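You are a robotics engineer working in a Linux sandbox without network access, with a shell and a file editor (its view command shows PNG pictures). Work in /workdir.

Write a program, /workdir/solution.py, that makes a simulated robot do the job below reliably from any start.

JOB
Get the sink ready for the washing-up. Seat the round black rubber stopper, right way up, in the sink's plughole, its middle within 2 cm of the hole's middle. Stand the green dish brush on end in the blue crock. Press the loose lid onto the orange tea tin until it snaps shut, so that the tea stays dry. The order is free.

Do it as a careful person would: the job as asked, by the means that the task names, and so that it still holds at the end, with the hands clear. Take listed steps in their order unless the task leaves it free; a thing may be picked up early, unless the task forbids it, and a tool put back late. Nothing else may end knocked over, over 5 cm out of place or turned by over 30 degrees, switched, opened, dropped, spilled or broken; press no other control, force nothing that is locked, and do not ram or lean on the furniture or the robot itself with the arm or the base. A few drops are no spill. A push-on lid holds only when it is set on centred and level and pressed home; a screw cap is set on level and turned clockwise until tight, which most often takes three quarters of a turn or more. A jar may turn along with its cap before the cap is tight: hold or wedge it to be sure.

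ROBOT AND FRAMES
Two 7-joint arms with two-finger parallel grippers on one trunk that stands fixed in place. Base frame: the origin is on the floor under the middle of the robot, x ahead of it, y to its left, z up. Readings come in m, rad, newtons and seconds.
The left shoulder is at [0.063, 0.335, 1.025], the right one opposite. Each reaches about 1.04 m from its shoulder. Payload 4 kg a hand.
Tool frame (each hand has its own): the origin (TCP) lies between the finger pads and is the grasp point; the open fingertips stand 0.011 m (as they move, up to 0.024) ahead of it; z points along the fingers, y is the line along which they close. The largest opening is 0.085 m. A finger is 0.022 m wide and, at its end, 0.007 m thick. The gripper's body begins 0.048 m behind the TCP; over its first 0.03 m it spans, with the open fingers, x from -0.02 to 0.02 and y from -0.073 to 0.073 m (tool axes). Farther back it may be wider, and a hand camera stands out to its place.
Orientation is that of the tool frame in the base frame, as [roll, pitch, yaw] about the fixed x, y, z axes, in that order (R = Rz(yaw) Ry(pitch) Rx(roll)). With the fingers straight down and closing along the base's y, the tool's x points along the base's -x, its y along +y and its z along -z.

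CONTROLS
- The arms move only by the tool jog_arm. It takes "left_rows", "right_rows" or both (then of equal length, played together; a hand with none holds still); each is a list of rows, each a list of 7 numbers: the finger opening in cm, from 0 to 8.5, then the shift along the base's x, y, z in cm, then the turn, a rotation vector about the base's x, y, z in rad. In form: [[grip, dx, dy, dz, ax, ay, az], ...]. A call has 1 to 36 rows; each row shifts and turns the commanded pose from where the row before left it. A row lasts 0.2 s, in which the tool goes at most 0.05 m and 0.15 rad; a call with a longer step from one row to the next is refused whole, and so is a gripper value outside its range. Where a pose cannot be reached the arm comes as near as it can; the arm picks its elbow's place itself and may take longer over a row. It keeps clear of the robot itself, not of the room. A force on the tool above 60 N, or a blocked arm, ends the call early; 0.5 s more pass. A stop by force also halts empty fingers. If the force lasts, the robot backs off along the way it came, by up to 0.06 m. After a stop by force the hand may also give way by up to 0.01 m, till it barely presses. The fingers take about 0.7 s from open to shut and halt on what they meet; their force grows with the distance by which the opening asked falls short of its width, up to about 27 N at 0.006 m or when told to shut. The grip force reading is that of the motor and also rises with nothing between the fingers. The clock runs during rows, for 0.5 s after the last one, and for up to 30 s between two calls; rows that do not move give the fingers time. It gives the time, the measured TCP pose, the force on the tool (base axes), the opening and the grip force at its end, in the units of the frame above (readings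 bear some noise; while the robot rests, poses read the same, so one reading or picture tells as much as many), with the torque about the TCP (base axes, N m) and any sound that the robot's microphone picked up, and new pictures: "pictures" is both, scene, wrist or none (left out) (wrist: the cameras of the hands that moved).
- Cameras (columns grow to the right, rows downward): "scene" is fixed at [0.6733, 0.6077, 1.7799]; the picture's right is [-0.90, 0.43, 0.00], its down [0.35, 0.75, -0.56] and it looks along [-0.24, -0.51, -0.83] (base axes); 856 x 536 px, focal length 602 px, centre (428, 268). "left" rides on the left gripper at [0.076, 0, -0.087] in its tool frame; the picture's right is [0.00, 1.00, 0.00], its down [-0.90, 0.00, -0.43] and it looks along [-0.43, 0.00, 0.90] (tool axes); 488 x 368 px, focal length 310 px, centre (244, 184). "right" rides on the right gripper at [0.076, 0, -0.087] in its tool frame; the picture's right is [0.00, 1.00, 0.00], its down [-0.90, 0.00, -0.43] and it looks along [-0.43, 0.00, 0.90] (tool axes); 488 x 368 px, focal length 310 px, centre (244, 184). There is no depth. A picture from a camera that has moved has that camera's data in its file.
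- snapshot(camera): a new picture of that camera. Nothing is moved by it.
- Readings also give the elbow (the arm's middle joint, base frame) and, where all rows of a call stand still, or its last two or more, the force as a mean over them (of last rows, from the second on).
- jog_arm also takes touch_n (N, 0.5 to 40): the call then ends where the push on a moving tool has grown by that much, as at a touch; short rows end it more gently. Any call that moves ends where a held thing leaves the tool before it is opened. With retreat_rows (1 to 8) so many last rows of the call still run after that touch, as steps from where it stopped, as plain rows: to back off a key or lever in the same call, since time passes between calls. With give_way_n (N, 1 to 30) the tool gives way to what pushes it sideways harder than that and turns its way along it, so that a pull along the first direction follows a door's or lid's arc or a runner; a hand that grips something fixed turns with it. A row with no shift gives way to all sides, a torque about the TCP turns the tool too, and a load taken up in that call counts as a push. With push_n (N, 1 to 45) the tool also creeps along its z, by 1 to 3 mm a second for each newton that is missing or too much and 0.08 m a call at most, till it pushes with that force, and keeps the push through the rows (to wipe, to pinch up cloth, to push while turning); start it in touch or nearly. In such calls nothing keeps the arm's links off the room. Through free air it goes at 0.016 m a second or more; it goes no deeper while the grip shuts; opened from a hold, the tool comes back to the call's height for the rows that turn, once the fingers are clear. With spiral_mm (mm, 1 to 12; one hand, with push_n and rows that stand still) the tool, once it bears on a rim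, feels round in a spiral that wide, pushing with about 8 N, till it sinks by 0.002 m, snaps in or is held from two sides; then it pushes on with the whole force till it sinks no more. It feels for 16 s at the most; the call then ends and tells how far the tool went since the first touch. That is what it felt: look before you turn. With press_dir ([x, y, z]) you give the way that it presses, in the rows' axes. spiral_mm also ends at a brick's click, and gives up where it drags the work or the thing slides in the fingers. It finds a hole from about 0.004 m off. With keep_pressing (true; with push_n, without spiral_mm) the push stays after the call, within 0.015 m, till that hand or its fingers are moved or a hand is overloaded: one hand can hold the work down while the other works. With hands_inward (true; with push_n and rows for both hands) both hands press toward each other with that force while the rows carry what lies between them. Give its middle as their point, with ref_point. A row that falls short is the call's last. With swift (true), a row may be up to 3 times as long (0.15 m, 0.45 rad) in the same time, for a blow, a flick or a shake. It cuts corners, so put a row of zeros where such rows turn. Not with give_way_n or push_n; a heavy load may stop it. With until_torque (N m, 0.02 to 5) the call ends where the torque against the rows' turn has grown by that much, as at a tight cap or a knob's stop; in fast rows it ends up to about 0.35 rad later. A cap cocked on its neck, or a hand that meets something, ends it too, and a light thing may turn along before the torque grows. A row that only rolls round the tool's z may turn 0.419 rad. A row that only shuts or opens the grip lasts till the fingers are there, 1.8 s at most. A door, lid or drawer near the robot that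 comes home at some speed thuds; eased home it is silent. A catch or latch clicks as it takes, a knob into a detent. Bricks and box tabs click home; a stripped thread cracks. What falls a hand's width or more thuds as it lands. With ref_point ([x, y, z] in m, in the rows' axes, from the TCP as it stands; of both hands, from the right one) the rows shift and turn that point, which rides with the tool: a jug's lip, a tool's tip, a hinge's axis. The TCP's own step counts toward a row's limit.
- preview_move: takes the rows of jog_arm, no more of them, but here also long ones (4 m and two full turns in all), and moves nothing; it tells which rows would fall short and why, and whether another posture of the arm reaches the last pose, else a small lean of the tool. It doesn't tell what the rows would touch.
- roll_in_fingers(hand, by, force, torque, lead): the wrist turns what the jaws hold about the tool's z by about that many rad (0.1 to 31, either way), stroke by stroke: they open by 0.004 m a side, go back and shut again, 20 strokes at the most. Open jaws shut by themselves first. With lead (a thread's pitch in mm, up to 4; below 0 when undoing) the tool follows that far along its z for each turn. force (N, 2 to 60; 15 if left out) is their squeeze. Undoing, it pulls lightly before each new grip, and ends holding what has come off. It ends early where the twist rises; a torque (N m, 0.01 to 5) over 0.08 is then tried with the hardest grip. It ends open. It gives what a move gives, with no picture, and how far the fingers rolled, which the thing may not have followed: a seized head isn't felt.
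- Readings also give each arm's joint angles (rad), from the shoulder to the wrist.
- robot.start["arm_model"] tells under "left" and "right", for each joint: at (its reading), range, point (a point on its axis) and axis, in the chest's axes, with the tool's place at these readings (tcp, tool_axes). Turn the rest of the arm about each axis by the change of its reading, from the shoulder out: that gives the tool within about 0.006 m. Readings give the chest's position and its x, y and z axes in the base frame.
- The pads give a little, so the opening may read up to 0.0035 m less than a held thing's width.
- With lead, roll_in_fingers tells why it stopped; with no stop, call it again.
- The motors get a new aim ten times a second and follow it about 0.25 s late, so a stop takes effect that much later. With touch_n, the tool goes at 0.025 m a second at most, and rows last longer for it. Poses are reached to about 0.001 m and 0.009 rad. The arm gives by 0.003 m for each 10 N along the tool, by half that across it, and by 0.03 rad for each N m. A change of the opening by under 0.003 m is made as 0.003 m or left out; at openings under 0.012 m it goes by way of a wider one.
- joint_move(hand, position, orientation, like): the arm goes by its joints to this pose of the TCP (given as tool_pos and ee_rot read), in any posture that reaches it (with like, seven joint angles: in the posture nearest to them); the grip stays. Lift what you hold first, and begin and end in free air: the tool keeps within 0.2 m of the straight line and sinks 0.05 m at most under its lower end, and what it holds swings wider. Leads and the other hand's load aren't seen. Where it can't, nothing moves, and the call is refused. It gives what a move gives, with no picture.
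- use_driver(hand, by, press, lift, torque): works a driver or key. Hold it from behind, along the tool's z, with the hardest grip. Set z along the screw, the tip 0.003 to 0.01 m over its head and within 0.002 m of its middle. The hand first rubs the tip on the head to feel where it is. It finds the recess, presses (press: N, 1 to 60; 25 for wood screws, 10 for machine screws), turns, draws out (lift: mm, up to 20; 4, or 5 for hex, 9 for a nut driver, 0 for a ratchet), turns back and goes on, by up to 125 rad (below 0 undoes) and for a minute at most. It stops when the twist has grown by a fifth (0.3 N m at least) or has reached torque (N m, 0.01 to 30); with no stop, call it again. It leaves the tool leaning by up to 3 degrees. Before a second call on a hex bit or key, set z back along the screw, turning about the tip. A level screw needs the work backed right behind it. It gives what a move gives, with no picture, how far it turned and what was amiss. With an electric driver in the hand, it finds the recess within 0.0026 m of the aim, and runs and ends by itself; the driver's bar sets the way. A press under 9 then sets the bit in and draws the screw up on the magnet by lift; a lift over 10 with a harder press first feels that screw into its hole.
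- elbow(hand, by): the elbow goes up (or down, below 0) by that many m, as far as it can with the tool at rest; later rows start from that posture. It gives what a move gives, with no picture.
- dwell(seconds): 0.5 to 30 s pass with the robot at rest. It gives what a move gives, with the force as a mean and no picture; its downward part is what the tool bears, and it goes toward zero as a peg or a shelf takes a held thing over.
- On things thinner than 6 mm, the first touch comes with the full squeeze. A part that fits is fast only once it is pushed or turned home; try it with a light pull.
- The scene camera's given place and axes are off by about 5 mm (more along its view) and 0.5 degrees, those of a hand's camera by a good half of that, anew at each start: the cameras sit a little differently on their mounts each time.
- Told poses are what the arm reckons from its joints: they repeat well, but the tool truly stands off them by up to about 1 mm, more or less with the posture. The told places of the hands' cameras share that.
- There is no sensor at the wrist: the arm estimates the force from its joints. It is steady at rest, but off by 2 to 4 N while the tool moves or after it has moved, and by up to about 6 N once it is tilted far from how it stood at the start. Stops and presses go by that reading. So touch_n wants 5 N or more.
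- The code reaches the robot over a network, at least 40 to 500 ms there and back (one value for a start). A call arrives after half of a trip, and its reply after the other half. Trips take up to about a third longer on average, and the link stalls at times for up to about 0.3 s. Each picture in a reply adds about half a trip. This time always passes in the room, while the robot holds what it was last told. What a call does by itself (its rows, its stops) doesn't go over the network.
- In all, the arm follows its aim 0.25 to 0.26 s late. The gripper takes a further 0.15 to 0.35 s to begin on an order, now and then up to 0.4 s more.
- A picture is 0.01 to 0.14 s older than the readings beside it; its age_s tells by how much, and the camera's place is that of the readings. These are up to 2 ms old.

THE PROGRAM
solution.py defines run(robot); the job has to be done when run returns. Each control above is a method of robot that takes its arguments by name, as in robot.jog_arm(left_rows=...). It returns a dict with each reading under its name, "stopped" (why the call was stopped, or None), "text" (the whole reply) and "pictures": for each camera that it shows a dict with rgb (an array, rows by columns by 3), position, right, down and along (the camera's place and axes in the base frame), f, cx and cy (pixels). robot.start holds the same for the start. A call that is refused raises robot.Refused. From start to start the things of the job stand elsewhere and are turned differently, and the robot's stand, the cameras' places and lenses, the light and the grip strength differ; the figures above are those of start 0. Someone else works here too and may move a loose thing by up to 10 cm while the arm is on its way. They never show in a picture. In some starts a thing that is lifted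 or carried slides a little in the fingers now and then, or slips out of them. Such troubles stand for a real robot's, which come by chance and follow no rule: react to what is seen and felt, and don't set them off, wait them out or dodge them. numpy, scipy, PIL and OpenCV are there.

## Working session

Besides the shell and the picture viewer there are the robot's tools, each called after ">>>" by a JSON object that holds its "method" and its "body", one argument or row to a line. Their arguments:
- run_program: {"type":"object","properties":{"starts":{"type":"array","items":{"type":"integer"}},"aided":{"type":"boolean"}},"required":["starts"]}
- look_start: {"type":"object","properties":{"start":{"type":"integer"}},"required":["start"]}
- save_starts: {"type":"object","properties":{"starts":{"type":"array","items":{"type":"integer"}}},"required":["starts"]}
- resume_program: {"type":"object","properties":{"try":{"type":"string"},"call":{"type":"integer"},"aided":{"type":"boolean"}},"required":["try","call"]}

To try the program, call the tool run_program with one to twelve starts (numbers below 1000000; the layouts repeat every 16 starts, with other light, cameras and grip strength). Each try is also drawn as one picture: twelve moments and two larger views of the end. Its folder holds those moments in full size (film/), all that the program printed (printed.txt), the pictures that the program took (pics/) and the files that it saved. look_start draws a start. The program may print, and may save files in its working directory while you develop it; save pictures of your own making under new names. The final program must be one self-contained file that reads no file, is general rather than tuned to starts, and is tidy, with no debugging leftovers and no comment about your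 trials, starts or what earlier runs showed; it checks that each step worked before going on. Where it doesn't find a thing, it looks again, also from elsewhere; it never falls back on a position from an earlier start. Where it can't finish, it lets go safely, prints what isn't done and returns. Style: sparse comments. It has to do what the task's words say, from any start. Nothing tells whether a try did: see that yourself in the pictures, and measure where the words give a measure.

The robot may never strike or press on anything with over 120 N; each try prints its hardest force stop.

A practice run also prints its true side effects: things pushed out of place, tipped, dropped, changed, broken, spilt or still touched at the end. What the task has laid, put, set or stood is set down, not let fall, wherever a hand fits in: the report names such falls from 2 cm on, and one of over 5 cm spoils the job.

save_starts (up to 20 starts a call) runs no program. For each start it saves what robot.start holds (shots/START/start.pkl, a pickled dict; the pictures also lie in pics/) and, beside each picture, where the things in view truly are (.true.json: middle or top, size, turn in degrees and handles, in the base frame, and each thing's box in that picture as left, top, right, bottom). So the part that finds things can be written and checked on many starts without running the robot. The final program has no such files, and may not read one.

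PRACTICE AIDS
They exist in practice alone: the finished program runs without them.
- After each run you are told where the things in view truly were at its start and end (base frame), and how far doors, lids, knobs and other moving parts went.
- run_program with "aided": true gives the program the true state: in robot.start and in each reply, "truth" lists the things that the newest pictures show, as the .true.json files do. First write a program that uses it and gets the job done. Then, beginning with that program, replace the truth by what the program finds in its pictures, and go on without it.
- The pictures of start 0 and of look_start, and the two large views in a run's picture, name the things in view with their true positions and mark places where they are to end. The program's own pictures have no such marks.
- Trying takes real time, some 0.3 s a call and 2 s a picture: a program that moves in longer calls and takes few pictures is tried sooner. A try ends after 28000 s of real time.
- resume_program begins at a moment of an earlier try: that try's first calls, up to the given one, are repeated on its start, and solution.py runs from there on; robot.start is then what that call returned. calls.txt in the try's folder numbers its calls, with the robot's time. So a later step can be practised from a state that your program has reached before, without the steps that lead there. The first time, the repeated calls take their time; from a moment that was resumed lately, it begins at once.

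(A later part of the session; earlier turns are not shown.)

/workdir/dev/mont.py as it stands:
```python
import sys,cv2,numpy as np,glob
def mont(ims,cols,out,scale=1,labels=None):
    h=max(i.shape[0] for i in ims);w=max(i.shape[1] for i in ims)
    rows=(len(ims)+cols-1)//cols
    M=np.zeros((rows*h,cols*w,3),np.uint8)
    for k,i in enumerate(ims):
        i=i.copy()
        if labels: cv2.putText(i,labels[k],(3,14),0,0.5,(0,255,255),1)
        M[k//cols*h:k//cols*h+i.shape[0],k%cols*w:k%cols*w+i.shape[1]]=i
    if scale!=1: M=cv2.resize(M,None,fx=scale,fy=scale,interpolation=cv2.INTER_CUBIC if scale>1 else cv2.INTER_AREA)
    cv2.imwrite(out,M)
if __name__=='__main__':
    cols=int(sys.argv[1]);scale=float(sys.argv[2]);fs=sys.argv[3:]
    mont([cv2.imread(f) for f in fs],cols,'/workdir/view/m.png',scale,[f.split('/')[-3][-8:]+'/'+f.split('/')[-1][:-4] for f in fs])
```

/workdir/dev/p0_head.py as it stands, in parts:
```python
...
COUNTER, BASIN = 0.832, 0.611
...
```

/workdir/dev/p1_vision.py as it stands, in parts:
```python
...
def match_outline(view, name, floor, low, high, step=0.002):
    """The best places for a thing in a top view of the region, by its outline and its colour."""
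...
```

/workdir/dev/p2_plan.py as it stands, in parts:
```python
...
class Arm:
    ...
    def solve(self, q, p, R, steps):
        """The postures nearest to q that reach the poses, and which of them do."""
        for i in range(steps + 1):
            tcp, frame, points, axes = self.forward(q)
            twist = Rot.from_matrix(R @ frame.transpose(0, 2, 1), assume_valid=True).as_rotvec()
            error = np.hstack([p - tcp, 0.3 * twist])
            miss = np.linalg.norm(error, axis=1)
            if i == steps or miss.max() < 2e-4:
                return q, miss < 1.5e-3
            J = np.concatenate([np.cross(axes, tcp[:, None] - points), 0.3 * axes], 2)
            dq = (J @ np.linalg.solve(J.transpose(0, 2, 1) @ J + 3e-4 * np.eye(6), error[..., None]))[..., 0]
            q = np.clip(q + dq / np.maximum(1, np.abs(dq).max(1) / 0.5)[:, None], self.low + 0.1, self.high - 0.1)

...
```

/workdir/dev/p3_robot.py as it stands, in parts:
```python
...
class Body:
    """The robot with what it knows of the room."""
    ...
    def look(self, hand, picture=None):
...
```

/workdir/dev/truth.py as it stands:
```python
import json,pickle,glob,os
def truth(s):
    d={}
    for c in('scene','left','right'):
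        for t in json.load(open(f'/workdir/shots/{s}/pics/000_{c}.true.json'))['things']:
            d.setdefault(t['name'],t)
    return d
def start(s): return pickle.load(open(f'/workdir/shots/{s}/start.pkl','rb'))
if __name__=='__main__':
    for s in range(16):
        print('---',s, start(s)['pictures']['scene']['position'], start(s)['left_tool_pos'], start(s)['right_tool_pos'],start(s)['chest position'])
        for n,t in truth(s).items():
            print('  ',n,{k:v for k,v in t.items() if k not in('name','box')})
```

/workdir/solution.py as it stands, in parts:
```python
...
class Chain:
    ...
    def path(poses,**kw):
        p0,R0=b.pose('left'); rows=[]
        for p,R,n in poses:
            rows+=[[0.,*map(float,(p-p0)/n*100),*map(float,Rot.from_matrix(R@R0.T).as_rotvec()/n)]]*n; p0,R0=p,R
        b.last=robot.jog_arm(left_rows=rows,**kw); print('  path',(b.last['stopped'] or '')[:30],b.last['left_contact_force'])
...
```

View /workdir/start0/pics/000_scene.png

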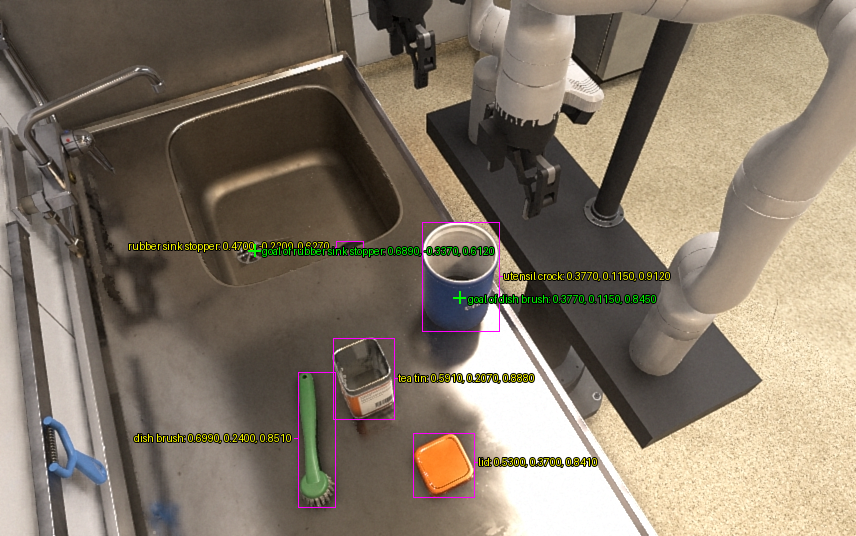

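```bash
cd /workdir; python3 - <<'E'
import sys; sys.path.insert(0,'dev')
from truth import *
for s in range(16):
    T=truth(s); S=start(s)
    f=lambda n:(tuple(T[n].get('centre',T[n].get('top'))[:2]),T[n]['yaw']) if n in T else None
    print(s,'R',S['right_tool_pos'][:2],'L',S['left_tool_pos'][:2],*[f(n) for n in ("sink's plughole",'rubber sink stopper','utensil crock','tea tin','lid','dish brush')])
E
python3 dev/mont.py 4 0.75 $(for s in 0 1 2 3 4 5 6 7 8 9 10 11; do echo shots/$s/pics/000_right.png; done)
```

```text
0 R [0.3554, -0.1232] L [0.3362, 0.1687] ((0.689, -0.337), -90.0) ((0.47, -0.22), -90.0) ((0.377, 0.115), -161.0) ((0.591, 0.207), 90.0) ((0.53, 0.37), -90.0) ((0.699, 0.24), 76.0)
1 R [0.3718, -0.0575] L [0.3712, 0.2711] ((0.639, -0.337), -90.0) ((0.42, -0.22), -90.0) ((0.619, 0.011), 1.0) ((0.619, 0.414), 104.0) ((0.48, 0.37), -90.0) ((0.702, 0.18), 13.0)
2 R [0.4596, -0.0148] L [0.3744, 0.2676] ((0.639, -0.287), -90.0) ((0.42, -0.17), -90.0) ((0.361, 0.287), -100.0) ((0.616, 0.35), -74.0) ((0.48, 0.42), -90.0) ((0.857, 0.199), -130.0)
3 R [0.3647, -0.0928] L [0.3253, 0.1894] ((0.639, -0.337), -90.0) ((0.42, -0.22), -90.0) ((0.491, 0.224), -25.0) ((0.352, 0.295), 92.0) None ((0.668, 0.142), -94.0)
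4 R [0.3619, -0.1007] L [0.3928, 0.2395] ((0.639, -0.387), -90.0) ((0.42, -0.27), -90.0) ((0.513, -0.001), 73.0) ((0.591, 0.218), -148.0) ((0.48, 0.32), -90.0) ((0.805, 0.132), -136.0)
5 R [0.3458, -0.1491] L [0.3354, 0.1704] ((0.639, -0.387), -90.0) ((0.42, -0.27), -90.0) ((0.352, -0.003), 94.0) ((0.424, 0.148), 85.0) ((0.48, 0.32), -90.0) ((0.806, 0.125), -151.0)
6 R [0.3704, -0.0657] L [0.397, 0.2326] ((0.639, -0.337), -90.0) ((0.42, -0.22), -90.0) ((0.333, 0.201), 124.0) ((0.621, 0.308), 161.0) ((0.48, 0.37), -90.0) ((0.711, 0.132), -42.0)
7 R [0.358, -0.1153] L [0.3308, 0.1791] ((0.639, -0.387), -90.0) ((0.42, -0.27), -90.0) ((0.425, -0.034), -50.0) ((0.642, 0.077), 86.0) ((0.48, 0.32), -90.0) ((0.739, 0.231), 129.0)
8 R [0.3397, -0.1606] L [0.3471, 0.1456] ((0.639, -0.387), -90.0) ((0.42, -0.27), -90.0) ((0.367, 0.005), -93.0) ((0.35, 0.131), 96.0) ((0.48, 0.32), -90.0) ((0.795, 0.223), -39.0)
9 R [0.3743, -0.039] L [0.3865, 0.2494] ((0.639, -0.337), -90.0) ((0.42, -0.22), -90.0) ((0.502, 0.142), 48.0) ((0.327, 0.313), 46.0) ((0.48, 0.37), -90.0) ((0.688, 0.318), 166.0)
10 R [0.3563, -0.1215] L [0.3518, 0.1346] ((0.639, -0.387), -90.0) ((0.646, -0.278), -8.0) ((0.365, -0.07), 142.0) ((0.367, 0.218), -62.0) ((0.48, 0.32), -90.0) ((0.765, 0.113), -102.0)
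11 R [0.3691, -0.0748] L [0.3061, 0.2184] ((0.689, -0.337), -90.0) ((0.47, -0.22), -90.0) ((0.386, 0.147), 45.0) ((0.673, 0.417), 170.0) None ((0.824, 0.264), 169.0)
12 R [0.3754, -0.0265] L [0.3553, 0.2917] ((0.639, -0.337), -90.0) ((0.42, -0.22), -90.0) ((0.382, 0.196), -123.0) ((0.359, 0.41), -128.0) ((0.48, 0.37), -90.0) ((0.598, 0.19), 178.0)
13 R [0.3634, -0.0974] L [0.3895, 0.2443] ((0.689, -0.387), -90.0) ((0.47, -0.27), -90.0) ((0.425, 0.142), -66.0) ((0.65, 0.392), 98.0) ((0.53, 0.32), -90.0) ((0.782, 0.002), -100.0)
14 R [0.3629, -0.0992] L [0.3289, 0.1823] ((0.639, -0.337), -90.0) ((0.42, -0.22), -90.0) ((0.361, 0.148), 35.0) ((0.318, 0.308), 23.0) ((0.48, 0.37), -90.0) ((0.772, -0.037), 12.0)
15 R [0.4597, -0.0183] L [0.3753, 0.3935] ((0.589, -0.287), -90.0) ((0.37, -0.17), -90.0) ((0.396, 0.212), -159.0) ((0.473, 0.525), -50.0) ((0.43, 0.42), -90.0) ((0.555, 0.05), 88.0)
```

View /workdir/view/m.png

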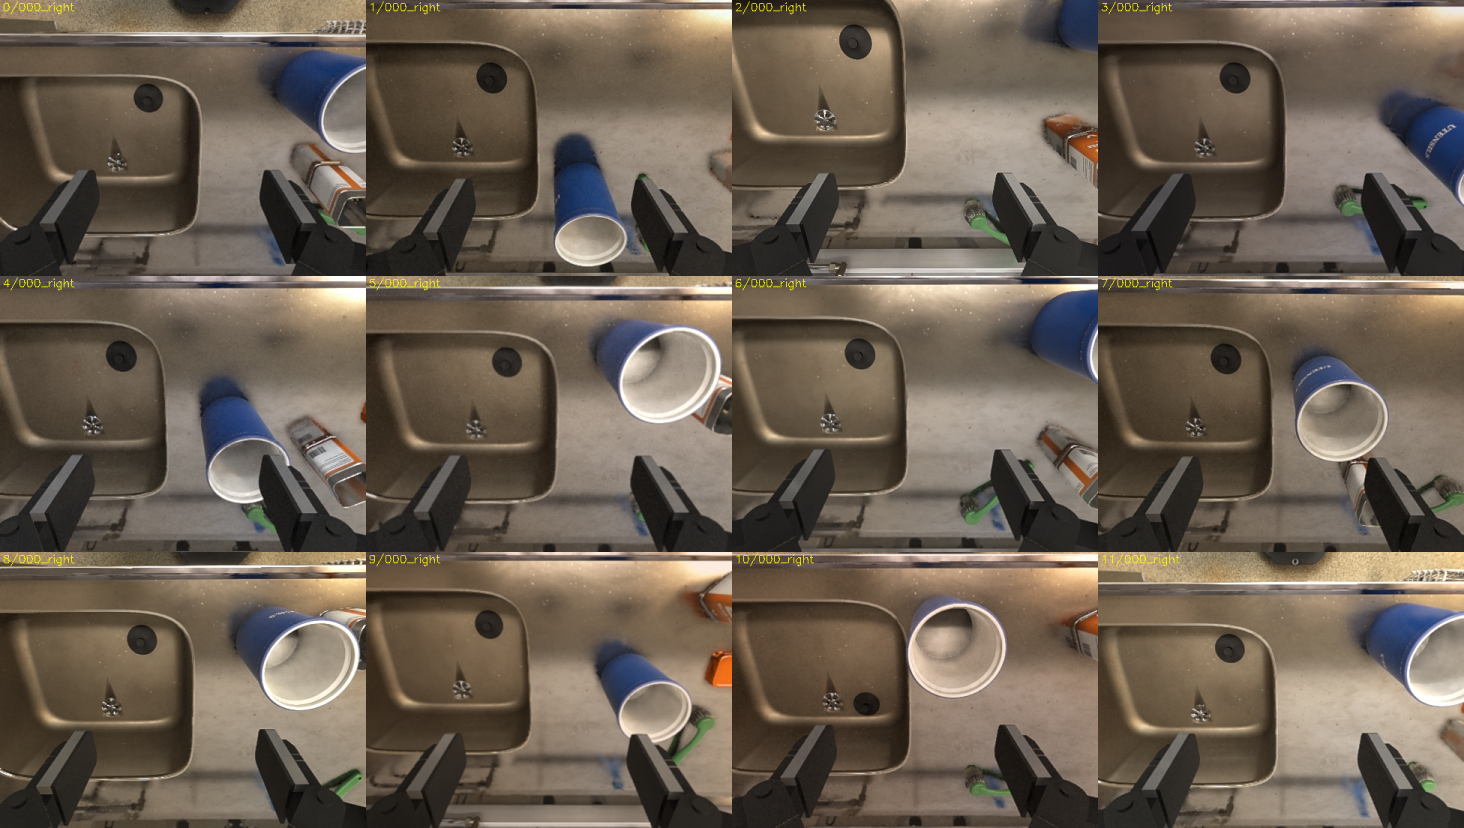

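```bash
cd /workdir; sed -i 's/, assume_valid=True//' dev/p2_plan.py
cat > dev/lib.py <<'E'
import sys; sys.path.insert(0,'/workdir/dev')
src=''.join(open(f'/workdir/dev/{n}').read() for n in ('p0_head.py','p1_vision.py','p2_plan.py','p3_robot.py','p4_job.py'))
exec(compile(src,'sol','exec'))
from truth import truth,start
from mont import mont
N={'plughole':"sink's plughole",'stopper':'rubber sink stopper','lid':'lid','tin':'tea tin','crock':'utensil crock','brush':'dish brush'}
class Fake:
    class Refused(Exception): pass
    def __init__(s,st): s.start=st
E
touch dev/p4_job.py
cat > dev/tv5.py <<'E'
from lib import *
import time
for s in range(16):
    S=start(s);T=truth(s); hole=np.array(T["sink's plughole"]['top'])
    b=Body(Fake(S)); v=b.look('right',S['pictures']['right'])
    t0=time.time()
    r=match_outline(v,'plughole',BASIN,(0.3,-0.7),(0.9,0.0))
    r2=match_outline(v,'stopper',BASIN,(0.3,-0.7),(0.9,0.0))
    print(s,((r.pos-hole)*1000).round(1),round(r.score,2),((r2.pos-T[N['stopper']]['centre'])*1000).round(1),round(r2.score,2),round(time.time()-t0,2))
E
python3 dev/tv5.py
```

```text
0 [-5. -1. -1.] 0.71 [ -2.   0. -16.] 0.96 0.16
1 [ 1. -1. -1.] 0.76 [  2.   2. -16.] 0.97 0.15
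2 [-3. -3. -1.] 0.78 [ -2.  -2. -16.] 0.96 0.14
3 [-5.  1. -1.] 0.75 [ -2.   2. -16.] 0.96 0.14
4 [-1.  1. -1.] 0.77 [  0.   2. -16.] 0.97 0.15
5 [-3. -3. -1.] 0.67 [  0.   2. -16.] 0.95 0.15
6 [ 3. -3. -1.] 0.72 [  4.   4. -16.] 0.96 0.15
7 [-1. -5. -1.] 0.74 [  0.  -2. -16.] 0.96 0.15
8 [-5. -3. -1.] 0.75 [ -4.  -2. -16.] 0.96 0.15
9 [-5.  1. -1.] 0.7 [ -2.   2. -16.] 0.96 0.15
10 [-1. -1. -1.] 0.77 [  0.   0. -16.] 0.96 0.15
11 [-1. -1. -1.] 0.73 [  0.   0. -16.] 0.96 0.15
12 [-7.  3. -1.] 0.79 [ -4.   2. -16.] 0.97 0.15
13 [-5.  1. -1.] 0.7 [ -2.   2. -16.] 0.95 0.15
14 [ 1. -1. -1.] 0.77 [  2.   0. -16.] 0.97 0.15
15 [-3.  3. -1.] 0.85 [ -2.   2. -16.] 0.95 0.15
```

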